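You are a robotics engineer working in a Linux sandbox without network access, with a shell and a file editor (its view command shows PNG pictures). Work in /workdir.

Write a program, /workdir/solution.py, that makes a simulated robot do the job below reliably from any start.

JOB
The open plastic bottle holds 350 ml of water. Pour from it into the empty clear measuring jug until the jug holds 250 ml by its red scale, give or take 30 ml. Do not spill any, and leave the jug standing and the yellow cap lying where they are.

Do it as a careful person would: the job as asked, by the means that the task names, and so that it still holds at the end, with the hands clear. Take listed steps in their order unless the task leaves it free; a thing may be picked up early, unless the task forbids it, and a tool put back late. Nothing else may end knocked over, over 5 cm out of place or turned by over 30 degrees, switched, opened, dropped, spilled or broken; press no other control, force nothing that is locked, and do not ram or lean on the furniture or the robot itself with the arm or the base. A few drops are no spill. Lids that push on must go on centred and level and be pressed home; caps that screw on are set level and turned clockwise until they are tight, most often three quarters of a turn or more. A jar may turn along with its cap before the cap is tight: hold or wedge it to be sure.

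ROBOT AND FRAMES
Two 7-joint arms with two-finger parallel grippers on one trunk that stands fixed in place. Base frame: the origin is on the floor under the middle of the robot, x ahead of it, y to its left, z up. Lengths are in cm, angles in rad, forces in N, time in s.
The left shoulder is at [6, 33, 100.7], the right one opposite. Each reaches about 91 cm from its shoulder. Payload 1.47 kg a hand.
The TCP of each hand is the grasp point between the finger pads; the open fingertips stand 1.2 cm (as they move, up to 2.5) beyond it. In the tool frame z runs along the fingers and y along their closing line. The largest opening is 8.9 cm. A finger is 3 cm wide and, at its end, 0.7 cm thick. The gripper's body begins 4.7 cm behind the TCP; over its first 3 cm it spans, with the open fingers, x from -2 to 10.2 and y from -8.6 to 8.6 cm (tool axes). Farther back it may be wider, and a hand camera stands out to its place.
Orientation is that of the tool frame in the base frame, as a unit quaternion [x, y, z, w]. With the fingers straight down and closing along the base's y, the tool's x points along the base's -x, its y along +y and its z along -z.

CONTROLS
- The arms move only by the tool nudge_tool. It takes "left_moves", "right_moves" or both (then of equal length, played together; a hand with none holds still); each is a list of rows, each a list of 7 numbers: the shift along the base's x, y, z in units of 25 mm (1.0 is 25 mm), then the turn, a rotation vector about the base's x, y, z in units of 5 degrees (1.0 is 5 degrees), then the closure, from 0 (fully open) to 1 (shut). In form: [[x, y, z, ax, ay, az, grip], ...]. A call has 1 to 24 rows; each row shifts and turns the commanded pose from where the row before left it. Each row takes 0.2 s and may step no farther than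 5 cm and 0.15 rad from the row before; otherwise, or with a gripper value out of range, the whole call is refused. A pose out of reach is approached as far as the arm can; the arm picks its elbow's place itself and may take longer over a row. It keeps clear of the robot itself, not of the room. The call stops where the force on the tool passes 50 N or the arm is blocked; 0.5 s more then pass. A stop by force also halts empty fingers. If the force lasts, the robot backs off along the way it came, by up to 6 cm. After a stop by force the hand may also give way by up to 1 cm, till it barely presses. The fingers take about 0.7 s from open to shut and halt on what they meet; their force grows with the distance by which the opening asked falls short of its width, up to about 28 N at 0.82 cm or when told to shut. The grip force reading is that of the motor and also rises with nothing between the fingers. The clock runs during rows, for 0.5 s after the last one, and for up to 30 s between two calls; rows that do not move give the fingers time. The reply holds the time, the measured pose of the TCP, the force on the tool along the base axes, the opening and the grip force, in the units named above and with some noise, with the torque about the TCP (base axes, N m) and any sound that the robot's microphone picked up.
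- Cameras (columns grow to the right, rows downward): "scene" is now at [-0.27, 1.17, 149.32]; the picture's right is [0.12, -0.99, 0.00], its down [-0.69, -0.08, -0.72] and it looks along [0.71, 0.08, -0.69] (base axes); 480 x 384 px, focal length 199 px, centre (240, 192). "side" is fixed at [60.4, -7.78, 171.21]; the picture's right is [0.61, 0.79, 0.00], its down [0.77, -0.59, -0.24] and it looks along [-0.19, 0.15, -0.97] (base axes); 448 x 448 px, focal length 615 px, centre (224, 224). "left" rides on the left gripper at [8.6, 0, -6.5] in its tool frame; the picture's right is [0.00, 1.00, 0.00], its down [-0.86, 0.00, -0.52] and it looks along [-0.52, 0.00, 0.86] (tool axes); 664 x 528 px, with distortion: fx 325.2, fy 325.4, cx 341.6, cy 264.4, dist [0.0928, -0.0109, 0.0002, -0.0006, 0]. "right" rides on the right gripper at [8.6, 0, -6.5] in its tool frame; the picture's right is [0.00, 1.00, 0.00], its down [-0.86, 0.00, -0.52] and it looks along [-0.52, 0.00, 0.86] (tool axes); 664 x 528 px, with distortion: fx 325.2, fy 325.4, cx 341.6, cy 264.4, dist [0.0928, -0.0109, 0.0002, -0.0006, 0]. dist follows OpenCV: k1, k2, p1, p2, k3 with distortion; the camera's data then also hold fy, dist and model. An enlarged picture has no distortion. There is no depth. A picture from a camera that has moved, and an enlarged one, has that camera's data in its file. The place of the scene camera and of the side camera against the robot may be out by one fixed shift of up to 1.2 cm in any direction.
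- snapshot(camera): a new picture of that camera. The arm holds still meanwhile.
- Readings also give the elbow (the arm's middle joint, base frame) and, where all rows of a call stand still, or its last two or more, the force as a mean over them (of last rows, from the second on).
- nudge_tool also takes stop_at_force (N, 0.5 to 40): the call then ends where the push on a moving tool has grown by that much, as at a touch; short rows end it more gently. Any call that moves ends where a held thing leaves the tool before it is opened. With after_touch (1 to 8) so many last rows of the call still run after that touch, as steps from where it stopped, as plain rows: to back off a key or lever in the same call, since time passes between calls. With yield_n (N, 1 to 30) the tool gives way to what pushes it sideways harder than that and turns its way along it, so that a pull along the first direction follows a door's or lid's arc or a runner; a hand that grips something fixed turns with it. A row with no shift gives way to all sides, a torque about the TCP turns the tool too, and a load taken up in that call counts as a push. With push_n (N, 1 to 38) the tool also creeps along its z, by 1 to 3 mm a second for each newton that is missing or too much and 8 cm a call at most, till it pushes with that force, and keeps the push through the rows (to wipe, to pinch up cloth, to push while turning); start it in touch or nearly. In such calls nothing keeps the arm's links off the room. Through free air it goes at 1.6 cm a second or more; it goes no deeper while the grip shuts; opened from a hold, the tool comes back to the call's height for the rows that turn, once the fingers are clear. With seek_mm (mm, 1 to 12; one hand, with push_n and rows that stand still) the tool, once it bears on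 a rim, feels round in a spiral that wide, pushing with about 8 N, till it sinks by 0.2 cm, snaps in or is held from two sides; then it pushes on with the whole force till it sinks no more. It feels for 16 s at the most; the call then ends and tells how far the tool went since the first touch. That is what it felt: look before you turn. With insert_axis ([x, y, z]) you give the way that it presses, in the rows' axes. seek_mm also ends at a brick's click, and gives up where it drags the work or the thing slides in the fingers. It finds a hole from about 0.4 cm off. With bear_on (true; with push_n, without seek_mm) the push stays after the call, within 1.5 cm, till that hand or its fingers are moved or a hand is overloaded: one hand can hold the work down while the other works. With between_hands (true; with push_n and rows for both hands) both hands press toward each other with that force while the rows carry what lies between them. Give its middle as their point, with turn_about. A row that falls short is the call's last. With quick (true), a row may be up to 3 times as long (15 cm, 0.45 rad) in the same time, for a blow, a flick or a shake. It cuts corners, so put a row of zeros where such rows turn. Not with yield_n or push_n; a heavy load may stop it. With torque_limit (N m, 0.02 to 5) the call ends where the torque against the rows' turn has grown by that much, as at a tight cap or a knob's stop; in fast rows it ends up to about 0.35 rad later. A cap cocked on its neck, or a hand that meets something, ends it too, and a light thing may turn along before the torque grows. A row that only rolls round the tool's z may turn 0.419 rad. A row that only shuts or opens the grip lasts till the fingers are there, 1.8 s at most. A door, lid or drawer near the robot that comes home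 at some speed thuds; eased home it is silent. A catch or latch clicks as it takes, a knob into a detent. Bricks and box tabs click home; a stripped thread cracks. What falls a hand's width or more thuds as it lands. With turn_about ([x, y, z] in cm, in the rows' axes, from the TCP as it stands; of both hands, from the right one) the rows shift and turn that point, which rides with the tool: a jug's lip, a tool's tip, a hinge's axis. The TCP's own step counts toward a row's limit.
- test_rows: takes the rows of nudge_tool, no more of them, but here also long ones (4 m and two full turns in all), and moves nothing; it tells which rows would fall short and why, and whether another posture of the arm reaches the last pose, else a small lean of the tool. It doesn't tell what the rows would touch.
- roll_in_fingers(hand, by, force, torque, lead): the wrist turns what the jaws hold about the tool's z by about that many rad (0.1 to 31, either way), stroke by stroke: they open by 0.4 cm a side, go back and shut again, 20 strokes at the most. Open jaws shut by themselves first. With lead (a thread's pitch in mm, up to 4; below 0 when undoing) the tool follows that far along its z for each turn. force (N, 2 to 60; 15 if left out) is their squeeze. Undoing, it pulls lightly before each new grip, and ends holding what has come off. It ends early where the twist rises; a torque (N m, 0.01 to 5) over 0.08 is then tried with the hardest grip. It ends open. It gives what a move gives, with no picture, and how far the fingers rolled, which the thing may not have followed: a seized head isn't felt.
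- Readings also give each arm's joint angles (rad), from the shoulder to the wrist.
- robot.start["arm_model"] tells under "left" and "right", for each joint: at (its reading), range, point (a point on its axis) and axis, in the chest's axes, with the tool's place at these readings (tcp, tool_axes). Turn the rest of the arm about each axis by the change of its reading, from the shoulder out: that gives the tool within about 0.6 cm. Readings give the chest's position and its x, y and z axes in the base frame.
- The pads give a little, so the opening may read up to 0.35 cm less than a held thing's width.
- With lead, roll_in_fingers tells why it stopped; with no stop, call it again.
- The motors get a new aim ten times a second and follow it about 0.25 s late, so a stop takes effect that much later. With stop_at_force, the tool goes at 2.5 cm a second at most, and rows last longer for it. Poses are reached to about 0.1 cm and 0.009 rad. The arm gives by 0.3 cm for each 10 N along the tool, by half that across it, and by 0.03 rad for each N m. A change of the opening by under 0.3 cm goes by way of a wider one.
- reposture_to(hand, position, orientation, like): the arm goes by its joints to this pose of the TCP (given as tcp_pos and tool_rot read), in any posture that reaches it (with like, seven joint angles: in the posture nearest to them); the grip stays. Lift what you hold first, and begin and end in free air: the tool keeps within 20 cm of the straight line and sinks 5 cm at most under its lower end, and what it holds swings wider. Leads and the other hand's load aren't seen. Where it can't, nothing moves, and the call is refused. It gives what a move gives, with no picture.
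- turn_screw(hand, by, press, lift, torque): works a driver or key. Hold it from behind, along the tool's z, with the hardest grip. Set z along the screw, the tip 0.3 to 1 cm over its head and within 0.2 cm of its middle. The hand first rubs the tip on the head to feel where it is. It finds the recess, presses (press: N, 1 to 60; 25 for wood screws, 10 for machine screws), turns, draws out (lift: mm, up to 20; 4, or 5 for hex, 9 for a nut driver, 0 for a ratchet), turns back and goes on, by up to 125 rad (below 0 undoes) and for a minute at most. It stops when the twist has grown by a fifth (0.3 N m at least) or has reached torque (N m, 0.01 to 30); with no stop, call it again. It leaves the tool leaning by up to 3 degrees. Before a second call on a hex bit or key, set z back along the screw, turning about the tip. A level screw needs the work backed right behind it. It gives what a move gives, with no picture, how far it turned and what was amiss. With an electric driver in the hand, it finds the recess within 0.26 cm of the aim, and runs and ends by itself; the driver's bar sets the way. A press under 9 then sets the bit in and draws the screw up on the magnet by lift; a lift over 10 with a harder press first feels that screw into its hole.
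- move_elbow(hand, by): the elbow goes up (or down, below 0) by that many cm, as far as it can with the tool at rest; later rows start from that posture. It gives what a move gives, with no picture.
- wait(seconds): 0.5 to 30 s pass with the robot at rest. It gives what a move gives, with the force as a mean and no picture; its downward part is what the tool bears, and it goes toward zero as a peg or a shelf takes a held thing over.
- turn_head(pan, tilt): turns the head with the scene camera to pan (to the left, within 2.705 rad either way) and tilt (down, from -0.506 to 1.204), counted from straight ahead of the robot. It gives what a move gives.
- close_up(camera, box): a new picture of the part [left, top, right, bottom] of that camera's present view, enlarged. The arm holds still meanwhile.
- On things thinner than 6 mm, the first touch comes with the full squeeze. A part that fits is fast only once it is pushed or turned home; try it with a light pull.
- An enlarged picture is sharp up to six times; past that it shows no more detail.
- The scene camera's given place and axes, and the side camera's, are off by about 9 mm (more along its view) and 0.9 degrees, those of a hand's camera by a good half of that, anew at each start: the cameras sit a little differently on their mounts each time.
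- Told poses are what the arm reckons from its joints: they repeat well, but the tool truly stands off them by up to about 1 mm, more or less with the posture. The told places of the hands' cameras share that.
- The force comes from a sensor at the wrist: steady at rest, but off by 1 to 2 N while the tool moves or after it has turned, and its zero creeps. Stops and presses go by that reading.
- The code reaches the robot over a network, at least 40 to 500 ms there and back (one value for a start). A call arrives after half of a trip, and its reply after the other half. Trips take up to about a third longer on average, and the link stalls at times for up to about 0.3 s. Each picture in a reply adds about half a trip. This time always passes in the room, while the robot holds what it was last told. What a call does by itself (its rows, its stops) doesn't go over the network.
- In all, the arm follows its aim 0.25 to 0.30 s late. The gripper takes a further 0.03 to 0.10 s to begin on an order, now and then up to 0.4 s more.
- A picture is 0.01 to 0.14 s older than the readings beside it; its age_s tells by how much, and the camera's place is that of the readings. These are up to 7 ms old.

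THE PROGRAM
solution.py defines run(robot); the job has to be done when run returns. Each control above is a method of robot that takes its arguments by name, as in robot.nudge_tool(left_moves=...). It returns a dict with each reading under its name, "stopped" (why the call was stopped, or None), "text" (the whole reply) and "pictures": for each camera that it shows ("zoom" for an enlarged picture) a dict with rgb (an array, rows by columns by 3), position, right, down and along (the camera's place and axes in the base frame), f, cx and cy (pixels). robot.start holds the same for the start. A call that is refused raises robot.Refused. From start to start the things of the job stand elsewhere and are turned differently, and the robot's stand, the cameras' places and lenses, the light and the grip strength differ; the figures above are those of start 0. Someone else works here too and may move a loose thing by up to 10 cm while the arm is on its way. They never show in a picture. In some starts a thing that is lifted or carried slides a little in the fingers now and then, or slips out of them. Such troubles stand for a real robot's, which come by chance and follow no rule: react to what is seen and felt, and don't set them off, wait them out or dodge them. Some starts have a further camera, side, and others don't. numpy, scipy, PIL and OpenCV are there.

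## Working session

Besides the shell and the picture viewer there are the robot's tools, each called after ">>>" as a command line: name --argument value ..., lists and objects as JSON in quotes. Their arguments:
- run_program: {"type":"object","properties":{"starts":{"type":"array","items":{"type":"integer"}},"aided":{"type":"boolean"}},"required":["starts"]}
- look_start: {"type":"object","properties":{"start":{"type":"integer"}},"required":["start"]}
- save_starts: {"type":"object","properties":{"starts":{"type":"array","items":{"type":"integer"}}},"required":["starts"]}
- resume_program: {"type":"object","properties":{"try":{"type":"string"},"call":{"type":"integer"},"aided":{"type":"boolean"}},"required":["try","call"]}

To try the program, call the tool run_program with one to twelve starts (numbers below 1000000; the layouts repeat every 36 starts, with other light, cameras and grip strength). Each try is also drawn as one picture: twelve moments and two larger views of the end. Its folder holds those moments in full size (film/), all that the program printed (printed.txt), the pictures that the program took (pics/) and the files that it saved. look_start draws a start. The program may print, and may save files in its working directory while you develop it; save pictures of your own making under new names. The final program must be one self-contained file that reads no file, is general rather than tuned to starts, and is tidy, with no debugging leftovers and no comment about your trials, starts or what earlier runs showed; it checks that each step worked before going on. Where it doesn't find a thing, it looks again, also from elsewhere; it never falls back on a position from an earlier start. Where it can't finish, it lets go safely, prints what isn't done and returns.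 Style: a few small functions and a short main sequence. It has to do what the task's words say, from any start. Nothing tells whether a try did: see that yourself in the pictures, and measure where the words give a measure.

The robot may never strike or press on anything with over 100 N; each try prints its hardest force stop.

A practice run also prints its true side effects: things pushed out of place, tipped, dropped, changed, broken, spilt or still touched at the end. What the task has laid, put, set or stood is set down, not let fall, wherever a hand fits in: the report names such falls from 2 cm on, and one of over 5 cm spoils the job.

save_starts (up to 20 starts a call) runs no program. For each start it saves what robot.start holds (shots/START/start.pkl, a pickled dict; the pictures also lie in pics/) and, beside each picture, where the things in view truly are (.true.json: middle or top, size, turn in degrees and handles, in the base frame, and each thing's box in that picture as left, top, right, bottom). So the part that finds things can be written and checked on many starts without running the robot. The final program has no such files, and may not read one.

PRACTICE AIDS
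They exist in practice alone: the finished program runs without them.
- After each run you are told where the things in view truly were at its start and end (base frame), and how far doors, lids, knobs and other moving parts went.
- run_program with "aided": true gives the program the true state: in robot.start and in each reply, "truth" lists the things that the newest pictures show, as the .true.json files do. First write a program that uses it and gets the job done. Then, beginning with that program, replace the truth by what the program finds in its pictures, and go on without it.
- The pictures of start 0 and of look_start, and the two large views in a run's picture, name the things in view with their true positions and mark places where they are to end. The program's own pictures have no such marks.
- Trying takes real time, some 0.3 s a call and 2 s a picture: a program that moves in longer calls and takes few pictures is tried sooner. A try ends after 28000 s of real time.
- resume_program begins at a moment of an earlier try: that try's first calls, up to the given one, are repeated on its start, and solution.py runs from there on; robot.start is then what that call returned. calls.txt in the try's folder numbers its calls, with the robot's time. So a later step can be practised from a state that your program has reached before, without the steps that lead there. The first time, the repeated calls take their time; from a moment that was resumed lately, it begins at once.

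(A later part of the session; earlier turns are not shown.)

```bash
cd /workdir/dev; cat p1_head.py p2_see.py
```

```text
"""Pour 250 ml from the open bottle into the measuring jug, then stand the bottle back.

One hand holds the bottle from the side and rolls it over the jug in small steps, while the
head camera (or the idle hand's) follows the jug, the bottle's neck and the water level.
Lengths are in cm and angles in rad. A pose is a pair (TCP position, tool axes as columns).
"""
from collections import namedtuple
from contextlib import suppress
from functools import partial

import cv2
import numpy as np
from scipy.ndimage import map_coordinates, maximum_filter
from scipy.spatial.transform import Rotation

TARGET_ML, TOLERANCE_ML = 250, 30
ENOUGH_ML = TARGET_ML - TOLERANCE_ML / 2   # from here on the jug is not topped up
ATTEMPTS = 12
TABLE_Z = 75.0
UP = np.array([0.0, 0.0, 1.0])

BOTTLE_RADIUS, BOTTLE_HEIGHT = 3.2, 21.3
RING_HEIGHT = 19.9                   # the yellow ring on the bottle's neck
JUG_REACH, JUG_HEIGHT = 10.2, 14.5   # the reach takes in the handle, wherever it points
JUG_FLARE = 0.069                    # growth of the jug's radius with height
SCALE_ML, SCALE_HEIGHTS = (0, 125, 250, 375, 500), (0.3, 1.96, 3.57, 5.12, 6.61)   # the red marks

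GRIP_HEIGHT = 9.5                    # on the bottle, well below its shoulder
GRIP_PITCH = np.radians(12)          # keeps the wrist off the table and the camera off the neck
GRIP_SHORT = 0.4                     # the TCP stays this short of the bottle's axis
RING_IN_GRIP = np.array([GRIP_SHORT, 0.0, RING_HEIGHT - GRIP_HEIGHT])
LIFT = 4.5                           # clears the cap, even if the bottle slides
SLIDE_LIMIT = 2.0                    # beyond this the bottle is gripped anew
POUR_HEIGHT = 19.0                   # of the TCP, so that the lower finger clears the handle
DRY_TILT, BRINK_TILT = np.radians([62, 78])   # the full bottle is far from running, and about to
WET_TILT, MAX_TILT = np.radians([90, 99])     # water must show in the jug, and the bottle is nearly empty


class Trouble(Exception):
    """A step did not work."""


class Slid(Trouble):
    """The bottle is still held, but has slid too far in the fingers."""


# ---------------------------------------------------------------- geometry

def turn(vector):
    return cv2.Rodrigues(np.asarray(vector, float))[0]


def unit(vector):
    return vector / np.linalg.norm(vector)


def heading(angle):
    return np.array([np.cos(angle), np.sin(angle), 0.0])


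def bearing(vector):
    return np.arctan2(vector[1], vector[0])


def on_table(point):
    return np.r_[point[:2], TABLE_Z]


def apart(a, b):
    return np.linalg.norm((a - b)[..., :2], axis=-1)


def difference(a, b):
    """Shift and rotation vector that lead from pose a to pose b."""
    return b[0] - a[0], cv2.Rodrigues(b[1] @ a[1].T)[0].ravel()


def subdivide(poses, stride, swing):
    """The path through the poses, in steps of at most that length and angle."""
    path = [poses[0]]
    for a, b in zip(poses, poses[1:]):
        shift, spin = difference(a, b)
        count = int(max(np.linalg.norm(shift) / stride, np.linalg.norm(spin) / swing)) + 1
        path += [(a[0] + shift * k / count, turn(spin * k / count) @ a[1]) for k in range(1, count + 1)]
    return path


def side_on(yaw, pitch=GRIP_PITCH):
    """Tool axes with the fingers towards yaw and pitched down, the camera on top."""
    z = np.cos(pitch) * heading(yaw) - np.sin(pitch) * UP
    y = heading(yaw - np.pi / 2)
    return np.column_stack([np.cross(y, z), y, z])


def bottle_in_grip(ring):
    """Base and axes of the bottle in the grip's frame, given its ring: it leans about its middle, if at all."""
    ahead, left, up = ring - RING_IN_GRIP
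    axes = turn(np.cross(UP, unit([ahead + 0.15 * up, left, RING_HEIGHT - BOTTLE_HEIGHT / 2])))
    return ring - RING_HEIGHT * axes[:, 2], axes


# ---------------------------------------------------------------- the arms

class Arm:
    """One arm: its kinematic model, its latest readings and its checked moves."""

    REST = np.array([0.19, -0.83, 0.12, 2.09, -0.04, 1.45, -2.85])   # camera on the table, head's view free

    def __init__(self, robot, name):
        self.robot, self.name, self.readings = robot, name, robot.start
        self.closure, self.ring, self.mount_error = 0.0, RING_IN_GRIP, None
        self.side = 1 if name == "left" else -1
        model = {key: np.array(value) for key, value in robot.start["arm_model"][name].items()}
        origin, axes = np.array(robot.start["chest position"]), np.array(robot.start["chest axes"])
        self.links = list(zip(origin + model["point"] @ axes, model["axis"] @ axes, model["at"]))
        self.tool = origin + model["tcp"] @ axes, (model["tool_axes"] @ axes).T
        self.limits = model["range"].T
        self.shoulder = self.links[0][0]

    def read(self, what):
        return np.array(self.readings[f"{self.name}_{what}"])

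    def pose(self):
        return self.read("tcp_pos"), Rotation.from_quat(self.read("tool_rot")).as_matrix()

    def yaw(self):
        return bearing(self.pose()[1][:, 2])

    def tilt(self):
        return np.arccos(np.clip(self.grip_frame()[1][2, 2], -1, 1))

    def grip_frame(self):
        """The TCP, and axes that ride with the hand: ahead, left and up when it takes the bottle."""
        tcp, axes = self.pose()
        return tcp, axes @ side_on(0.0).T

    def holds_bottle(self):
        return self.closure > 0 and abs(self.read("grip_width") - 2 * BOTTLE_RADIUS) < 1.0

    def slide(self):
        return RING_IN_GRIP[2] - self.ring[2]

    def bottle_pose(self):
        (tcp, frame), (base, axes) = self.grip_frame(), bottle_in_grip(self.ring)
        return tcp + frame @ base, frame @ axes

    def holding(self, foot, yaw):
        """The pose in which the held bottle is upright with its base at foot."""
        base, axes = bottle_in_grip(self.ring)
        frame = turn(yaw * UP) @ axes.T
        return foot - frame @ base, frame @ side_on(0.0)

    def chain(self, joints):
        """Tool pose, joint positions and joint axes at these joint angles."""
        axes, shift, points, hinges = np.eye(3), np.zeros(3), [], []
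        for (point, hinge, zero), angle in zip(self.links, joints):
            points.append(axes @ point + shift)
            hinges.append(axes @ hinge)
            axes = axes @ turn(hinge * (angle - zero))
            shift = points[-1] - axes @ point
        return (axes @ self.tool[0] + shift, axes @ self.tool[1]), np.array(points), np.array(hinges)

    def solve(self, pose, joints):
        """Joint angles that reach the pose with the least motion, as the arm does; else None."""
        for _ in range(40):
            now, points, hinges = self.chain(joints)
            shift, spin = difference(now, pose)
            error = np.concatenate([shift, 30 * spin])
            if np.linalg.norm(error) < 0.1:
                return joints
            jacobian = np.vstack([np.cross(hinges, now[0] - points).T, 30 * hinges.T])
            step = jacobian.T @ np.linalg.solve(jacobian @ jacobian.T + np.eye(6), error)
            joints = joints + step / max(1.0, abs(step).max() / 0.3)
        return None

    def rehearse(self, poses, joints):
        """The postures along a path through the poses; None if the arm can't follow it."""
        postures = []
        for pose in subdivide(poses, 3.0, 0.15):
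            joints = self.solve(pose, joints)
            if joints is None:
                return None
            postures.append(joints)
        return postures

    def call(self, control, **arguments):
        self.readings = getattr(self.robot, control)(**arguments)
        return self.readings["stopped"]

    def nudge(self, poses, stride, swing, **limits):
        """Move through the poses; returns why the robot stopped early, or None."""
        path = subdivide([self.pose(), *poses], stride, swing)
        rows = [np.r_[shift / 2.5, np.degrees(spin) / 5, self.closure].tolist()
                for shift, spin in map(difference, path, path[1:])]
        for first in range(0, len(rows), 24):
            stopped = self.call("nudge_tool", **{f"{self.name}_moves": rows[first:first + 24]}, **limits)
            if stopped:
                return stopped
        return None

    def move(self, *poses, stride=2.0, swing=0.06):
        self.confirm(poses[-1], self.nudge(poses, stride, swing))

    def take_posture(self, joints, detours=3):
        """Go there by the joints; where the robot finds no way, go half-way first."""
        pose = self.chain(joints)[0]
        try:
            self.confirm(pose, self.call("reposture_to", hand=self.name, position=pose[0].tolist(), like=joints.tolist(),
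                                         orientation=Rotation.from_matrix(pose[1]).as_quat().tolist()))
        except self.robot.Refused:
            if not detours:
                raise
            for posture in ((self.read("joint angles") + joints) / 2, joints):
                self.take_posture(posture, detours - 1)

    def confirm(self, pose, stopped):
        shift, spin = difference(self.pose(), pose)
        if stopped or np.linalg.norm(shift) > 0.8 or np.linalg.norm(spin) > 0.05:
            raise Trouble(f"the {self.name} hand did not get there: {stopped or 'it fell short'}")

    def grip(self, closure):
        self.closure, self.ring = closure, RING_IN_GRIP
        self.call("nudge_tool", **{f"{self.name}_moves": [[0, 0, 0, 0, 0, 0, closure]] * 2})


# ---------------------------------------------------------------- seeing

CAMERA_AXES = ("right", "down", "along")


def project(picture, points):
    """Pixel (column, row) of points of the base frame."""
    local = (points - picture["position"]) @ np.column_stack([picture[key] for key in CAMERA_AXES])
    flat = local[..., :2] / np.maximum(local[..., 2:], 1.0)
    if "dist" in picture:
        square = np.minimum((flat ** 2).sum(-1, keepdims=True), 3.0)
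        flat = flat * (1 + square * (picture["dist"][0] + square * picture["dist"][1]))
    return flat * [picture["f"], picture.get("fy", picture["f"])] + [picture["cx"], picture["cy"]]


def in_frame(picture, origin, axes):
    """The picture, with its camera's place and axes told in another frame."""
    return {**picture, "position": (picture["position"] - origin) @ axes,
            **{key: picture[key] @ axes for key in CAMERA_AXES}}


def pixels_per_cm(picture, points):
    return picture["f"] / np.maximum((points - picture["position"]) @ picture["along"], 1.0)


def sample(image, pixels):
    return map_coordinates(image, [pixels[..., 1], pixels[..., 0]], order=1, cval=np.nan)


def darkness(picture):
    return -np.log(picture["rgb"].mean(2) + 8)


def tint(picture):
    """The clear jug and its water make what lies behind them a little darker and greener."""
    red, green, _ = np.moveaxis(np.log(picture["rgb"] + 8.0), 2, 0)
    return darkness(picture) + 2.5 * (green - red)


def yellowness(picture):
    red, green, blue = np.moveaxis(picture["rgb"].astype(float), 2, 0)
    return np.maximum(green - blue - 0.5 * abs(red - green), 0) / (green + 40)


def on_circle(feet, angles, radius, height):
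    """Points at these angles on a circle above each foot."""
    return feet[:, None] + np.stack(np.broadcast_arrays(radius * np.cos(angles), radius * np.sin(angles), height), -1)


def cone_outline(lower, upper, feet, eye):
    """Outline of an open truncated cone, given by the radius and height of both its ends."""
    (r0, h0), (r1, h1) = lower, upper
    sight = eye - feet
    near = bearing(sight.T)[:, None]
    flank = np.arccos(np.clip((r0 + max(r1 - r0, 0) * sight[:, 2] / (h1 - h0)) / apart(eye, feet), 0, 0.9))[:, None]
    arc, line = np.linspace(-1, 1, 13), np.linspace(0, 1, 9 if h1 - h0 > r0 else 4)
    rise = r0 + line * (r1 - r0), h0 + line * (h1 - h0)
    return [on_circle(feet, near + flank * arc, r0, h0),
            on_circle(feet, near + flank, *rise),
            on_circle(feet, near + np.pi + (np.pi - flank) * arc, r1, h1),
            on_circle(feet, near - flank * arc, r1 - 0.1, h1),
            on_circle(feet, near - flank, *rise)[:, ::-1]]


def finger_outline(tcps, _eye):
    """Outline of the open fingers' ends, in the tool frame."""
    corners = np.array([[1.4, 5.2, -0.3], [1.4, 5.2, 1.25], [1.3, 4.44, 1.2], [-1.4, 4.44, 1.2], [-1.4, 4.44, -1.3]])
    edge = np.vstack([np.linspace(a, b, 4, endpoint=False) for a, b in zip(corners, corners[1:])])
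    return [tcps[:, None] + edge, tcps[:, None] + edge[::-1] * [1, -1, 1]]


# A thing is known by its outline: the curves, for each trial place, that have its inside on their left.
# The inside stands out in one measure of colour, by a contrast between faint and strong. Height is that
# of its middle above its foot, grain the size of its finest features, enough the likeness that counts.
Shape = namedtuple("Shape", "outline height grain measure faint strong enough")
JUG = Shape(partial(cone_outline, (5.0, 0.1), (6.0, JUG_HEIGHT)), JUG_HEIGHT / 2, 0.4, tint, 0.05, 0.5, 0.43)
RING = Shape(partial(cone_outline, (1.58, RING_HEIGHT - 0.25), (1.54, RING_HEIGHT + 0.25)),
             RING_HEIGHT, 0.2, yellowness, 0.15, 5.0, 0.33)
FINGERS = Shape(finger_outline, 0.0, 0.2, darkness, 0.7, 9.0, 0.6)


def contrast(picture, image, curves, reach):
    """By how much the image is higher left of each piece of the curves than right of it, reach cm away."""
    pixels = project(picture, curves)
    middle, along = (pixels[:, 1:] + pixels[:, :-1]) / 2, np.diff(pixels, axis=1)
    left = along[..., ::-1] * [1, -1] / (np.linalg.norm(along, axis=-1, keepdims=True) + 1e-9)
    left *= np.maximum(reach * pixels_per_cm(picture, curves[:, :1]), 1.5)[..., None]
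    return np.nan_to_num(sample(image, middle + left) - sample(image, middle - left))


def likeness(picture, shape, feet, reach):
    """How well (-1 to 1) the picture shows the shape standing at each foot, to within reach cm."""
    blur = max(0.5 * reach * np.median(pixels_per_cm(picture, feet + shape.height * UP)), 0.9)
    image = cv2.GaussianBlur(shape.measure(picture), (0, 0), blur)
    steps = np.hstack([contrast(picture, image, curves, reach) for curves in shape.outline(feet, picture["position"])])
    return np.mean(steps / np.hypot(steps, shape.faint) / (1 + (steps / shape.strong) ** 2), axis=1)


def lattice(*ticks):
    return np.stack(np.meshgrid(*ticks, indexing="ij"), -1)


def fit(picture, shape, foot, span, within="table"):
    """The shape's foot, sought up to span cm away: on the table, across the view or in space. None if unseen."""
    ways = np.array([picture["right"], picture["down"], 2 * unit(foot + shape.height * UP - picture["position"])])
    ways = {"table": np.eye(3)[:2], "view": ways[:2], "space": ways}[within]
    for step in (shape.grain, 0.09, 0.03):
        ticks = np.arange(-round(span / step), round(span / step) + 1) * step
        feet = foot + lattice(*[ticks] * len(ways)).reshape(-1, len(ways)) @ ways
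        scores = likeness(picture, shape, feet, max(step, 0.08))
        foot, span = feet[scores.argmax()], 1.5 * step
    fit.score=scores.max();fit.foot=foot
    return foot if scores.max() > shape.enough else None


def search(pictures, shape):
    """The place on the table where the pictures, though slightly out of register, best agree on the shape."""
    step = 2.5 * shape.grain
    feet = lattice(np.arange(22, 108, step), np.arange(-50, 45, step), [TABLE_Z])[:, :, 0]
    total = 0
    for picture in pictures:
        scores = likeness(picture, shape, feet.reshape(-1, 3), 0.7 * step).reshape(feet.shape[:2])
        total = total + maximum_filter(scores, int(4 / step) + 1) + 0.2 * scores
    return feet.reshape(-1, 3)[total.argmax()]


def read_level(picture, jug):
    """The ml on the jug's scale, from how high the water's edge runs above that of the base; None if hidden."""
    image, front = cv2.GaussianBlur(tint(picture), (0, 0), 0.9), bearing(picture["position"] - jug)
    heights = np.arange(-1.0, 6.0, 0.03)
    offsets = lattice(np.linspace(-0.3, 0.3, 5), heights).reshape(-1, 2) @ [heading(front + np.pi / 2), UP]

    def edge(radius, side, above=0.0):
        """Strength of an arc on the jug's wall, for each sideways shift and height."""
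        angles, radii = front + side + np.linspace(-0.9, 0.9, 31), radius + JUG_FLARE * offsets[:, 2:]
        steps = contrast(picture, image, on_circle(jug + offsets, angles, radii, above), 0.1)
        return np.mean(steps / np.hypot(steps, 0.15), axis=1).reshape(-1, len(heights))

    base = (edge(5.0, 0) + edge(4.8, 0, above=SCALE_HEIGHTS[0])) * (heights < 1.0)
    water = (edge(4.78, 0) + maximum_filter(edge(4.78, np.pi), (1, 41))) * (heights > 1.3)   # it may rock a little
    shift = (base.max(1) + water.max(1)).argmax()
    height = heights[water[shift].argmax()] - heights[base[shift].argmax()]
    read_level.info=shift,heights[base[shift].argmax()],base.max(),water.max(),height
    if base.max() < 0.8:
        return None
    return np.interp(height, SCALE_HEIGHTS, SCALE_ML) if water.max() > 0.7 else 0.0


class Camera:
    """A camera at rest: one whole picture tells where to enlarge, and things at known places set its aim right."""

    def __init__(self, robot, name):
        self.robot, self.name, self.aim = robot, name, np.eye(3)
        self.view = robot.snapshot(camera=name)["pictures"][name]

    def aimed(self, picture):
        return {**picture, **{key: self.aim @ picture[key] for key in CAMERA_AXES}}

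    def register(self, seen, known):
        eye = self.view["position"]
        self.aim = turn(np.cross(unit(seen - eye), unit(known - eye))) @ self.aim

    def zoom(self, middle, radius):
        centre, half = project(self.aimed(self.view), middle), radius * pixels_per_cm(self.view, middle)
        box = np.clip([centre - half, centre + half], 0, self.view["rgb"].shape[1::-1]).astype(int)
        if min(box[1] - box[0]) < 20:
            return self.robot.snapshot(camera=self.name)["pictures"][self.name]
        return self.robot.close_up(camera=self.name, box=box.ravel().tolist())["pictures"]["zoom"]

    def find(self, shape, foot, span):
        """Where the shape stands, up to span cm from foot; None if it isn't seen."""
        return fit(self.aimed(self.zoom(foot + shape.height * UP, span + 9)), shape, foot, span)


def hand_picture(arm, picture=None):
    """A picture from the hand, the camera's place set right by where it has shown the open fingers."""
    picture, (tcp, axes) = picture or Camera(arm.robot, arm.name).view, arm.pose()
    if arm.mount_error is None and not arm.closure:
        arm.mount_error = fit(in_frame(picture, tcp, axes), FINGERS, np.zeros(3), 1.2, "space")
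    return picture if arm.mount_error is None else {**picture, "position": picture["position"] - axes @ arm.mount_error}


def see_hold(arm):
    """Note where the held bottle's ring is: it comes down into the hand's view only if the bottle slides."""
    picture = in_frame(hand_picture(arm), *arm.grip_frame())
    if np.mean(yellowness(picture) > 0.3) > 0.002:
        foot = fit(picture, RING, np.array([1.8, 0.0, -GRIP_HEIGHT - 3.6]), 3.0, "space")
        if foot is not None:
            arm.ring = foot + RING_HEIGHT * UP
```

```bash
cd /workdir/dev; cat p3_plan.py p4_steps.py
```

```text
# ---------------------------------------------------------------- planning

# Balls (x, y, z, radius) in the tool frame that cover the hand, and the bottle's lower half in it.
HAND_BALLS = np.array([[0, 4.5, 0, 1.8], [0, -4.5, 0, 1.8], [0, 6.3, -6, 2.5], [0, -6.3, -6, 2.5],
                       [0, 0, -10, 5.5], [0, 0, -16, 5], [0, 0, -23, 5.5], [8.5, 0, -8, 3]])
BOTTLE_BALLS = np.array([[-7, 0, 1.5, BOTTLE_RADIUS], [0, 0, 0, BOTTLE_RADIUS]])
HALF_WIDTH = 48.0   # the room beside the robot is not known to be free beyond this


def crowding(arm, postures, things, balls=HAND_BALLS):
    """Cost of how near the arm comes to the table, the room, its own base and things (foot, radius, height)."""
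    idle_hand = arm.chain(arm.REST)[0][0] * [1, -1, 1] + [-4, 0, 6]
    worst = 0.0
    for joints in postures:
        (tcp, axes), points, _ = arm.chain(joints)
        centres = np.vstack([tcp + balls[:, :3] @ axes.T, np.linspace(points[4], points[3], 5)])
        radii = np.r_[balls[:, 3], 5, 6, 6, 6, 8]
        gaps = [centres[:, 2] - TABLE_Z, HALF_WIDTH - abs(centres[:, 1]),
                np.linalg.norm(centres - idle_hand, axis=1) - 14]
        for foot, radius, height in [*things, (arm.shoulder - 25 * UP, 8, 30)]:
            gaps.append(np.maximum(apart(centres, foot) - radius, centres[:, 2] - foot[2] - height))
        stretch = 15 * max(0.0, 1.1 - joints[3]) ** 2
        strain = 15 * max(0.0, 0.25 - min(*(joints - arm.limits[0]), *(arm.limits[1] - joints))) ** 2
        worst = max(worst, max(0.0, 2 - np.min(gaps - radii)) + stretch + strain)
    return worst


def approach_poses(bottle, yaw):
    """From above and behind the bottle down to the grip, with the neck in view on the way."""
    stages = (11, 24, 0.4), (9, 7, GRIP_PITCH), (4.5, 3.4, GRIP_PITCH), (GRIP_SHORT, 0, GRIP_PITCH)
    return [(bottle + (GRIP_HEIGHT + above) * UP - back * heading(yaw), side_on(yaw, pitch))
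            for back, above, pitch in stages]


def pour_pose(arm, jug, yaw, tilt):
    """Upright the bottle hangs low beside the jug; from DRY_TILT on its mouth is over the jug's middle."""
    early = max(0.0, 1 - tilt / DRY_TILT)
    yaw += arm.side * 0.3 * early
    inward = heading(yaw - arm.side * np.pi / 2)
    distance = 1.5 + (BOTTLE_HEIGHT - GRIP_HEIGHT) + 7 * early - arm.slide() * (1 - early)
    height = POUR_HEIGHT - early ** 2 * (POUR_HEIGHT - GRIP_HEIGHT - LIFT - arm.slide())
    return jug - distance * inward - heading(yaw) + height * UP, turn(tilt * np.cross(UP, inward)) @ side_on(yaw)


def tilt_poses(arm, jug, yaw, first, last):
    return [pour_pose(arm, jug, yaw, tilt) for tilt in np.linspace(first, last, int(abs(last - first) / 0.25) + 2)]


def cheapest(options):
    return min(options, key=lambda option: option[0], default=None)


def plan_carry(arm, joints, begin, end, jug):
    """(cost, poses, last posture) of the best way past the jug: direct, round its near side or over it."""
    front = bearing(arm.shoulder - jug)
    first, last = (front + bearing(turn(-front * UP) @ (pose[0] - jug)) for pose in (begin, end))
    round_it = [(np.r_[(jug + 24 * heading(first + part * (last - first)))[:2], end[0][2]],
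                 turn(part * difference(begin, end)[1]) @ begin[1]) for part in (0.3, 0.7)]
    over_it = [(position + (JUG_HEIGHT + 2) * UP, axes) for position, axes in (begin, end)]
    options = []
    for detour, via in ((0.0, []), (0.3, round_it), (1.5, over_it)):
        if options and cheapest(options)[0] <= detour:
            break
        postures = arm.rehearse([begin, *via, end], joints)
        if postures:
            cost = crowding(arm, postures[1:], [(jug, JUG_REACH, JUG_HEIGHT)], np.vstack([HAND_BALLS, BOTTLE_BALLS]))
            options.append((detour + cost, [*via, end], postures[-1]))
    return cheapest(options)


def plan_pour(arm, joints, begin, jug):
    """(cost, yaw, carrying poses) of the best side to pour from, or None."""
    options = []
    for swerve in (0.0, 0.2, -0.2, 0.4, -0.4, 0.6):
        if options and cheapest(options)[0] <= 2 * abs(swerve):
            break
        yaw = bearing(jug - arm.shoulder) + arm.side * swerve
        poses = tilt_poses(arm, jug, yaw, 0.0, MAX_TILT)
        carry = plan_carry(arm, joints, begin, poses[0], jug)
        postures = carry and arm.rehearse(poses, carry[2])
        if postures:
            options.append((2 * abs(swerve) + carry[0] + crowding(arm, postures, []), yaw, carry[1]))
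    return cheapest(options)


def plan_grips(arm, bottle, jug):
    """(cost, yaw, postures from the grip back up) of each side that the bottle can be taken from."""
    options = []
    for swerve in np.arange(-1.5, 1.6, 0.25):
        yaw = bearing(bottle - arm.shoulder) + swerve
        poses = approach_poses(bottle, yaw)[::-1]
        plane = bearing(bottle - 25 * heading(yaw) - arm.shoulder)
        elbow_up = np.array([-arm.side * plane, 0.7, 0, 1.7, 0, -0.9, 0])
        first = arm.rehearse([(bottle - 25 * (heading(yaw) - heading(plane)) + GRIP_HEIGHT * UP, side_on(plane)),
                              poses[0]], elbow_up)
        postures = first and arm.rehearse(poses, first[-1])
        if postures:
            cost = 0.5 * abs(swerve) + crowding(arm, postures, [(jug, JUG_REACH, JUG_HEIGHT)])
            options.append((cost, yaw, postures))
    return sorted(options, key=lambda option: option[0])


def plan_job(arms, bottle, jug):
    """The arm, grip yaw and first posture that suit both the bottle and the jug best."""
    options = []
    for arm in arms:
        for cost, yaw, postures in plan_grips(arm, bottle, jug)[:3]:
            if options and cheapest(options)[0] <= cost:
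                break
            position, axes = approach_poses(bottle, yaw)[-1]
            pour = plan_pour(arm, postures[0], (position + LIFT * UP, axes), jug)
            if pour:
                options.append((cost + pour[0], arm, yaw, postures[-1]))
    if not options:
        raise Trouble("neither hand reaches both the bottle and the jug")
    return cheapest(options)


# ---------------------------------------------------------------- the steps

class Table:
    """Where the bottle and the jug stand, the ml in the jug, and the cameras that watch them."""

    def __init__(self):
        self.bottle = self.jug = self.home = None
        self.ml, self.cameras = 0.0, []

    def survey(self, robot, arms):
        """Find both things with the head's and the hands' cameras, from other viewpoints if need be."""
        for pan, swing in ((-0.05, 0.0), (0.2, 1.0), (-0.3, -1.0)):
            for arm in arms:
                arm.take_posture(arm.REST + swing * np.array([0.1, 0.3, 0, -0.3, 0, 0.15, 0]))
            robot.turn_head(pan=pan, tilt=0.8)
            self.cameras = head, left, right = [Camera(robot, name) for name in ("scene", "left", "right")]
            pictures = [head.zoom(68 * heading(pan) + 80 * UP, 45), left.view, right.view]
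            self.bottle, self.jug = (self.locate(shape, search(pictures, shape)) for shape in (RING, JUG))
            if self.bottle is not None and self.jug is not None:
                return
        raise Trouble("the standing bottle and jug were not both found")

    def locate(self, shape, guess):
        """The place that two or more cameras confirm, the nearer ones counting for more; else None."""
        sightings = [(camera, camera.find(shape, guess, 5)) for camera in self.cameras]
        sightings = [(camera, foot) for camera, foot in sightings if foot is not None]
        if len(sightings) < 2:
            return None
        weights = [pixels_per_cm(camera.view, foot) for camera, foot in sightings]
        place = np.average([foot for _, foot in sightings], axis=0, weights=weights)
        for camera, foot in sightings:
            camera.register(foot + shape.height * UP, place + shape.height * UP)
        return place

    def jug_moved(self):
        """Look for the jug again, and tell whether it is seen elsewhere."""
        for camera in self.cameras:
            foot = camera.find(JUG, self.jug, 12)
            if foot is not None:
                moved, self.jug = apart(foot, self.jug) > 2.0, foot
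                return moved
        return False


def reach_out(robot, arms, table):
    """Choose the arm and bring its hand above the bottle; returns the arm and the yaw to grip with."""
    table.survey(robot, arms)
    _, arm, yaw, posture = plan_job(arms, table.bottle, table.jug)
    table.cameras = [camera for camera in table.cameras if camera.name != arm.name]
    arm.take_posture(posture)
    return arm, yaw


def take_bottle(arm, table, yaw):
    """Close in on the bottle, looking before each move, then grip and lift it."""
    for stage, span, within, leeway in ((1, 6, "table", 3.0), (2, 1.4, "space", 1.5), (3, 1.4, "view", 0.9)):
        if stage < 3 and table.jug_moved():
            raise Trouble("the jug has been moved")
        foot = fit(hand_picture(arm), RING, table.bottle, span, within)
        if foot is None or apart(foot, table.bottle) > leeway:
            raise Trouble("the bottle is not where it was")
        table.bottle = on_table(foot)
        arm.move(approach_poses(table.bottle, yaw)[stage])
    arm.grip(1.0)
    if not arm.holds_bottle():
        raise Trouble("the fingers missed the bottle")
    if table.home is None:
        table.home = table.bottle
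    arm.move(arm.holding(table.bottle + LIFT * UP, yaw), stride=1.0)
    check_hold(arm)


def check_hold(arm, slide_limit=SLIDE_LIMIT):
    if not arm.holds_bottle():
        raise Trouble("the bottle has slipped out of the fingers")
    see_hold(arm)
    if arm.slide() > slide_limit:
        raise Slid(f"the bottle has slid {arm.slide():.1f} cm in the fingers")


def carry(arm, poses, slide_limit=SLIDE_LIMIT):
    """Go through the poses in short legs, so that a bottle that slides down to the table isn't dragged over."""
    for pose in subdivide([arm.pose(), *poses], 6.0, 0.4)[1:]:
        arm.move(pose, swing=0.08)
        check_hold(arm, slide_limit)


def carry_to_jug(arm, table):
    """Bring the bottle beside the jug; returns the yaw to pour with."""
    plan = None
    for _ in range(4):
        if not table.jug_moved() and plan:
            return plan[1]
        plan = plan_pour(arm, arm.read("joint angles"), arm.pose(), table.jug)
        if not plan:
            raise Trouble("the jug is out of this hand's reach")
        carry(arm, plan[2])
    raise Trouble("the jug does not stay in its place")


def watch(arm, table, least):
    """Place the jug by the held bottle's ring, seen in the same picture, and read the ml in it."""
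    base, axes = arm.bottle_pose()
    ring = base + RING_HEIGHT * axes[:, 2]
    for camera in table.cameras:
        picture = camera.zoom(table.jug + 12 * UP, 15)
        offset = fit(in_frame(camera.aimed(picture), base, axes), RING, np.zeros(3), 4, "view")
        if offset is not None:
            camera.register(ring + axes @ offset, ring)
        foot = fit(camera.aimed(picture), JUG._replace(enough=0.33), table.jug, 11)
        ml = None if foot is None else read_level(camera.aimed(picture), foot)
        if ml is not None and ml >= least:
            table.jug, table.ml = foot, ml
            return
    raise Trouble("the jug and its water are not seen under the bottle's mouth")


def fill(arm, table, jug, yaw):
    """From DRY_TILT, tip the bottle in ever smaller steps till the water is at the mark or the jug shifts."""
    tilt, brink = DRY_TILT, BRINK_TILT + np.radians(table.ml / 25)
    try:
        while table.ml < TARGET_ML - 9 and tilt < MAX_TILT and apart(jug, table.jug) < 2.5:
            tilt = max(tilt + np.radians(np.clip((TARGET_ML - table.ml) / 75, 0.3, 2.0)), min(tilt + 0.15, brink))
            arm.move(pour_pose(arm, jug, yaw, tilt), swing=0.03)
            arm.call("wait", seconds=1.3)
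            check_hold(arm)
            watch(arm, table, least=table.ml - 30 if table.ml > 100 else 50 * (tilt > WET_TILT))
    finally:
        arm.move(pour_pose(arm, jug, yaw, DRY_TILT))


def pour(arm, table, yaw):
    """Roll the bottle over the jug, fill till the calm water is at the mark, and right the bottle."""
    jug = table.jug
    try:
        carry(arm, tilt_poses(arm, jug, yaw, 0.0, DRY_TILT)[1:])
        for _ in range(4):
            arm.call("wait", seconds=1.0)
            watch(arm, table, least=50 * (table.ml > 100))
            if table.ml > ENOUGH_ML:
                return
            if apart(jug, table.jug) > 4.0:
                raise Trouble("the jug has been moved")
            if apart(jug, table.jug) > 1.5:
                jug = table.jug
                carry(arm, [pour_pose(arm, jug, yaw, DRY_TILT)])
            fill(arm, table, jug, yaw)
        raise Trouble("the water does not reach the mark")
    finally:
        arm.move(*tilt_poses(arm, jug, yaw, arm.tilt(), 0.0)[1:])


def carry_home(arm, table, yaw):
    """Carry the bottle back over its own place, or as near to there as the jug now lets it."""
    for _ in range(4):
        check_hold(arm, np.inf)
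        table.jug_moved()
        away, base = table.home - table.jug, arm.bottle_pose()[0]
        place = table.jug + unit(away) * max(np.linalg.norm(away), JUG_REACH + BOTTLE_RADIUS + 1)
        if apart(base, place) < 2.5 and abs(arm.yaw() - yaw) < 0.3:
            return
        begin = arm.holding(on_table(base) + LIFT * UP, arm.yaw())
        plan = plan_carry(arm, arm.read("joint angles"), begin, arm.holding(place + LIFT * UP, yaw), table.jug)
        if not plan:
            raise Trouble("there is no way back for the bottle")
        with suppress(Slid):
            carry(arm, [begin, *plan[1]], arm.slide() + SLIDE_LIMIT)


def set_down(arm, table):
    """Right the bottle about its base, and lower it till the table takes it."""
    base, yaw = arm.bottle_pose()[0], arm.yaw()
    table.bottle = on_table(base)
    arm.nudge([arm.holding(base, yaw)], 1.0, 0.06)
    if not arm.nudge([arm.holding(table.bottle - 2.0 * UP, yaw)], 0.3, 0.06, stop_at_force=4):
        raise Trouble("the bottle did not meet the table")


def let_go(arm, table):
    """Set down what is held, open the hand and take it back up."""
    if arm.holds_bottle():
        set_down(arm, table)
    arm.grip(0.0)
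    way_out = [pose for pose in approach_poses(table.bottle, arm.yaw())[::-1] if pose[0][2] > arm.pose()[0][2] + 1]
    if way_out:
        arm.move(*way_out)


def attempt(table, arm, yaw):
    """One go with one grip. Whatever comes of it, the bottle is stood back."""
    try:
        take_bottle(arm, table, yaw)
        pour(arm, table, carry_to_jug(arm, table))
    finally:
        with suppress(Trouble):
            carry_home(arm, table, yaw)
        let_go(arm, table)


def report(robot, arms, table):
    """Look at the table once more with the hands drawn back, and tell what is done and what isn't."""
    done = "Done" if abs(table.ml - TARGET_ML) <= TOLERANCE_ML else "Not done"
    print(f"{done}: the jug was last seen to hold {table.ml:.0f} ml of the {TARGET_ML} ml asked for.")
    try:
        if any(arm.holds_bottle() for arm in arms):
            raise Trouble("the bottle is still in the hand")
        table.survey(robot, arms)
        if table.home is not None and apart(table.bottle, table.home) > 5:
            raise Trouble("the bottle stands away from its place")
    except (Trouble, robot.Refused) as trouble:
        print(f"Not done: {trouble}.")


def run(robot):
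    arms, table, grip = [Arm(robot, "right"), Arm(robot, "left")], Table(), None
    for arm in arms:
        hand_picture(arm, robot.start["pictures"][arm.name])
    for _ in range(ATTEMPTS):
        try:
            grip = grip or reach_out(robot, arms, table)
            attempt(table, *grip)
        except (Trouble, robot.Refused) as trouble:
            print(f"Trouble: {trouble}.")
            grip = grip if isinstance(trouble, Slid) else None
        if table.ml > ENOUGH_ML or any(arm.holds_bottle() for arm in arms):
            break
    report(robot, arms, table)
```

```bash
cd /workdir/dev; cat dev_tail.py j4.py j3.py jugs.py common.py show.py mk.sh; ls
```

```text
# ================= development logging
import pickle, time, traceback
np.set_printoptions(precision=2, suppress=True, linewidth=200)
_run = run
_lines = []
def _say(*a, loud=False):
    _lines.append(' '.join(map(str, a)))
    if loud: print(*a)
class _Spy:
    def __init__(s, robot):
        s._r = robot; s.start = robot.start; s.Refused = robot.Refused; s.log = [('start', {}, robot.start)]; s.now = robot.start; s.T = {}
    def __getattr__(s, name):
        def f(**k):
            try: o = getattr(s._r, name)(**k)
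            except s.Refused as e: _say('   REFUSED', len(s.log), name, e, loud=True); raise
            s.log.append((name, k, o)); n = len(s.log) - 1
            if 'left_tcp_pos' in o or 'right_tcp_pos' in o: s.now = {**s.now, **o}
            if o.get('stopped'): _say('   STOP', n, name, o['stopped'][:150], loud='as much as' not in o['stopped'])
            if 'out of reach' in o['text']: _say('   SHORT', n, [l for l in o['text'].split('\n') if 'out of reach' in l][0][:200], loud=True)
            for t in o.get('truth') or []:
                c = np.array(t['centre']) if 'centre' in t else None
                held = [h for h in ('left', 'right') if s.now[h + '_grip_width'] < 8]
                if t['name'] == 'water bottle' and held:
                    h = held[0]; R = Rotation.from_quat(s.now[h + '_tool_rot']).as_matrix() @ side_on(0.).T
                    d = (c - s.now[h + '_tcp_pos']) @ R - [0, 0, 1.13]; s.T.pop('water bottle', 0)
                    if np.abs(d - s.T.get('inhand', 99)).max() > .5: _say('   INHAND', n, d.round(1), t['tilt'], loud=True); s.T['inhand'] = d
                elif c is not None:
                    if t['name'] in s.T and apart(c, s.T[t['name']]) > .3: _say('   MOVED', n, t['name'], c - s.T[t['name']], loud=True)
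                    s.T[t['name']] = c
                    if t['name'] == 'measuring jug': s.T['J'] = np.r_[c[:2], 75] - 1.45 * heading(np.radians(t['yaw']))
            return o
        return f
def run(robot):
    spy = _Spy(robot); G = globals()
    def wrap(owner, name, show):
        g = owner[name]
        def f(*a, **k):
            r = g(*a, **k); m = show(r, *a, **k)
            if m: _say('%3d %5.1f' % (len(spy.log) - 1, spy.now['time']), name, *m, loud=name == 'plan_job')
            return r
        owner[name] = f
    fits = []; mls = []; q4 = []
    def sfit(r, pic, shape, foot, span, within='table'):
        n = 'JUG' if shape.grain > .3 else 'RING' if shape is RING else 'FING'
        d = fit.foot - spy.T['J'] if n == 'JUG' and 'J' in spy.T else fit.foot
        if any(f.name == 'watch' for f in traceback.extract_stack()) and r is not None: fits.append('%s %s %.2f' % (n[0], d, fit.score)); return
        return n, within, span, d, '%.2f' % fit.score, 'MISS' * (r is None)
    def slevel(r, pic, jug):
        spy.levels.append((len(spy.log) - 1, {k: v for k, v in pic.items() if k != 'rgb'}, jug)); r = -1 if r is None else r
        fits.append('ml %.0f %s' % (r, np.array(read_level.info))); mls.append(round(r))
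    def swatch(r, arm, table, *a, **k):
        spy.table = table; q4.append(arm.read('joint angles')[3])
        m = ['tilt %.1f' % np.degrees(arm.tilt()), 'g %.0f' % (-102 * spy.now.get(arm.name + '_mean force', [0] * 3)[2])] + fits[:]; fits.clear(); return m
    spy.levels = []
    wrap(G, 'fit', sfit); wrap(G, 'read_level', slevel); wrap(G, 'watch', swatch)
    wrap(G, 'see_hold', lambda r, arm: (arm.ring, arm.read('grip_width'), arm.read('wrist_force'), arm.pose()[0], arm.read('joint angles')))
    wrap(G, 'plan_job', lambda r, arms, b, j: (r[1].name, 'cost %.2f yaw %.2f' % (r[0], r[2]), b[:2], j[:2]))
    try:
        _run(spy)
        if 'table' in spy.__dict__ and spy.table.jug is not None:
            print('levels', *mls[-7:], 'q4 %.2f' % min(q4), end=' FINAL ')
            for c in spy.table.cameras:
                pic = c.aimed(c.zoom(spy.table.jug + 7 * UP, 11)); fit(pic, JUG, spy.table.jug, 4); print(round(read_level(pic, fit.foot) or -1), end=' ')
    finally:
        pickle.dump({'log': spy.log, 'levels': spy.levels}, open('log.pkl', 'wb')); open('log.txt', 'w').write('\n'.join(_lines) + '\n')
import tsee
from tsee import *
np.set_printoptions(precision=2)
def edges(picture, scale, L=.4, sig=1.3, k=4., hp=4., eps=.002, g=0):
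    image = (darkness(picture)*(1-g)+g*tint(picture)).astype(np.float32)
    image -= cv2.GaussianBlur(image,(0,0),hp)
    length=max(L*scale,3.);n=int(2*length)+1
    y,x=np.mgrid[-n:n+1,-n:n+1];maps=[]
    for a in np.arange(16)*np.pi/16:
        al,ac=x*np.cos(a)+y*np.sin(a),y*np.cos(a)-x*np.sin(a)
        K=ac*np.exp(-(ac/sig)**2/2-(al/length)**2/2)
        maps.append(abs(cv2.filter2D(image,-1,2*K/abs(K).sum())))
    maps=np.array(maps)
    cl=k*cv2.GaussianBlur(maps.mean(0),(0,0),length)+eps
    return maps**2/(maps**2+cl**2)
def like(picture,E,feet,reach):
    r=int(reach*np.median(pixels_per_cm(picture,feet+7*UP)))
    if r>0: E=np.array([cv2.blur(cv2.dilate(e,np.ones((2*r+1,)*2)),(r|1,r|1)) for e in E])
    out=[]
    for c in JUG.outline(feet,picture['position']):
        p=project(picture,c);m,al=(p[:,1:]+p[:,:-1])/2,np.diff(p,axis=1)
        d=np.round(np.arctan2(al[...,1],al[...,0])*16/np.pi)%16
        out.append(map_coordinates(E,[d,m[...,1],m[...,0]],order=0))
    return np.hstack(out).mean(1)
def fit2(pic,E,foot,span,excl=None):
    for step in(.4,.1):
        t=np.arange(-round(span/step),round(span/step)+1)*step;feet=foot+lattice(t,t,[0]).reshape(-1,3)
        if excl is not None and step>.3: feet=feet[apart(feet,excl)>3]
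        s=like(pic,E,feet,max(.6*step,.1));foot,span=feet[s.argmax()],1.5*step
    return foot,s.max()
if __name__=='__main__':
  D=pickle.load(open('/tmp/jugs.pkl','rb'));D=[d for i,d in enumerate(D) if i%3==0 or 's29' in d[0] or '009s10' in d[0]]
  for kw in eval(sys.argv[1]):
    R=[];t0=time.time()
    for name,cam,pic,J in D:
        E=edges(pic,pixels_per_cm(pic,J+7*UP),**kw);f,a=fit2(pic,E,J,2.8);f2,b=fit2(pic,E,J,12,f);R.append((a,b,apart(f2,f)))
    R=np.array(R);o=np.argsort(R[:,0])[:14]
    print(kw,'true',np.percentile(R[:,0],[2,5,10,25,50]),'false',np.percentile(R[:,1],[50,90,98,100]),'wins',(R[:,0]>R[:,1]).mean().round(3),'%.2fs'%((time.time()-t0)/len(D)))
    print('   ',*['%s %.2f'%(D[i][0],R[i,0]) for i in o],flush=True)
    print('   s29',R[[i for i,d in enumerate(D) if 's29' in d[0]],0])
import tsee
from tsee import *
np.set_printoptions(precision=2)
D=pickle.load(open('/tmp/jugs.pkl','rb'))
dk=darkness
def tint(p):
    r,g,b=np.moveaxis(np.log(p['rgb']+8.),2,0);return dk(p)+2.5*(g-r)
sh=JUG._replace(measure=tint);R=[]
for name,cam,pic,J in D:
    fit(pic,sh,J,10);s,f=fit.score,fit.foot
    tsee.darkness=dk;m1=read_level(pic,f);i1=read_level.info
    tsee.darkness=tint;m2=read_level(pic,f);i2=read_level.info
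    R.append((s,apart(f,J),m1,i1[2],i1[3],m2,i2[2],i2[3]))
    if s<.52 or i2[2]<1 or abs(m1-m2)>6: print(name,cam,np.array(R[-1]))
R=np.array(R);g=R[R[:,0]>.52];w=g[:,2]>0
for k in(3,6): print('base',np.percentile(g[:,k],[0,5,50]),'water',np.percentile(g[w,k+1],[0,5,50]),'dry',np.percentile(g[~w,k+1],[50,95,100]))
print((g[w,5]-g[w,2]).mean(),(g[w,5]-g[w,2]).std(),w.sum())
from tsee import *
out=[]
for f in sorted(sum([glob.glob(f'../runs/{r}_*/log.pkl') for r in sys.argv[1:]],[])):
    L=pickle.load(open(f,'rb'))['log'];now={};J=None;seen={}
    for n,(name,k,o) in enumerate(L):
        now={**now,**{a:b for a,b in o.items() if b is not None}}
        for t in o.get('truth') or []:
            if t['name']=='measuring jug':J=np.r_[t['centre'][:2],75]-1.45*heading(np.radians(t['yaw']))
        if name=='close_up' and J is not None:
            pic=o['pictures']['zoom'];c=project(pic,J+9*UP)/pic['rgb'].shape[1::-1]
            if abs(c-.5).max()>.12 or pixels_per_cm(pic,J)*60<pic['rgb'].shape[0]: continue
            key=(k['camera'],tuple(np.round(np.r_[now['left_tcp_pos'],now['right_tcp_pos']]/4)),tuple(np.round(np.r_[now['left_tool_rot'],now['right_tool_rot']]*8)))
            if key in seen or len(seen)>15: continue
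            seen[key]=1;out.append((f.split('/')[2].replace('_start','s')+':%d'%n,k['camera'],pic,J))
pickle.dump(out,open('/tmp/jugs.pkl','wb'));print(len(out))
import pickle, json, glob, numpy as np, cv2
def load(s):
    d=pickle.load(open(f'/workdir/shots/{s}/start.pkl','rb'))
    t={}
    for f in glob.glob(f'/workdir/shots/{s}/pics/*.true.json'):
        for x in json.load(open(f))['things']: t[x['name']]=x
    return d,t
def sheet(ims,cols,path,w=None):
    if w: ims=[cv2.resize(i,(w,int(i.shape[0]*w/i.shape[1])),interpolation=cv2.INTER_AREA if w<i.shape[1] else cv2.INTER_CUBIC) for i in ims]
    H=max(i.shape[0] for i in ims);W=max(i.shape[1] for i in ims)
    rows=(len(ims)+cols-1)//cols
    o=np.zeros((rows*H,cols*W,3),np.uint8)
    for k,i in enumerate(ims):
        if i.ndim==2: i=np.dstack([i]*3)
        o[k//cols*H:k//cols*H+i.shape[0],k%cols*W:k%cols*W+i.shape[1]]=i
    cv2.imwrite(path,o[:,:,::-1])
from common import *
import sys
ims=[]
for a in sys.argv[2:]:
    r,ii=a.split(':');L=pickle.load(open(glob.glob(f'../runs/{r.replace("s","_start")}/log.pkl')[0],'rb'))['log']
    for i in ii.split(','):
        im=list(L[int(i)][2]['pictures'].values())[0]['rgb'].copy();cv2.putText(im,f'{r}:{i}',(5,20),0,.7,(255,0,0),2);ims.append(im)
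c=int(sys.argv[1]);sheet(ims,c,'../pics/a.png',w=min(664,1800//c))
#!/bin/bash
# mk.sh final | log | extra
cd /workdir/dev; cat p1_head.py p2_see.py p3_plan.py p4_steps.py > ../solution.py
if [ "$1" != final ]; then cat dev_tail.py >> ../solution.py; [ "$1" = extra ] && echo "EXTRA = True" >> ../solution.py || echo "EXTRA = False" >> ../solution.py; fi
python -c "exec(open('/workdir/solution.py').read())" && wc -l ../solution.py
bak1
common.py
dev_tail.py
exp2.py
fit0.py
fit1.py
grip_tail.py
h2.py
h3.py
held.py
j2.py
j3.py
j4.py
jugs.py
lib0.py
m.py
mk.sh
null.py
old_p2.py
p1_head.py
p2_see.py
p3_plan.py
p4_steps.py
room.py
show.py
slips.py
survey_tail.py
t2.py
tplan.py
tsee.py
v1.py
v2.py
v3.py
v4.py
v5.py
v6.py
v7.py
v8.py
```

```bash
cd /workdir/dev; cat tsee.py; python show.py 3 012s29:11,12,13,48,49,528; ls ../runs | head -80
```

```text
from common import *
import time,sys
exec(open('p1_head.py').read()+open('p2_see.py').read())
np.set_printoptions(precision=1,suppress=True,linewidth=200,floatmode='fixed',sign=' ')
if __name__=='__main__':
 for f in sorted(glob.glob('../runs/00[67]_*/D.pkl')):
    D=pickle.load(open(f,'rb'));B,J=D['BJ'];out=[f.split('start')[1][:-6]]
    for sh,T in((RING,B),(JUG,J)):
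        t0=time.time();p=search([D[k] for k in('wide','left','right')],sh);t1=time.time()-t0
        out+=['|','%.1f'%apart(p,T),'%.2f/%.2f'%(search.total[apart(search.feet,T)<4].max(),search.total[apart(search.feet,T)>8].max())]
    for c in('scene','left','right'):
        p,s=fit(D['jug_'+c],JUG,J,5);out+=[(p-J)[:2],'%.2f'%s]
    out+=['|']
    for pic,B2,_,_ in D['near']:
        p,s=fit(pic,RING,B2,2,2);out+=[p-B2,'%.2f'%s]
    print(*out,flush=True)
 print(t1)
003_start0
004_start4
005_start4
006_start0
006_start1
006_start10
006_start11
006_start2
006_start20
006_start29
006_start3
006_start30
006_start5
006_start7
006_start9
007_start40
007_start42
007_start44
007_start48
007_start49
007_start50
007_start51
007_start52
007_start53
007_start55
007_start57
007_start67
008_start0
008_start1
008_start2
008_start3
009_start0
009_start10
009_start11
009_start12
009_start13
009_start2
009_start4
009_start5
009_start6
009_start7
009_start8
009_start9
010_start0
010_start10
010_start13
010_start4
010_start5
010_start6
010_start8
010_start9
011_start10
011_start11
011_start14
011_start15
011_start16
011_start17
011_start18
011_start19
011_start20
011_start21
011_start22
011_start6
012_start23
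012_start24
012_start25
012_start26
012_start27
012_start28
012_start29
012_start30
012_start31
012_start32
012_start33
012_start34
```

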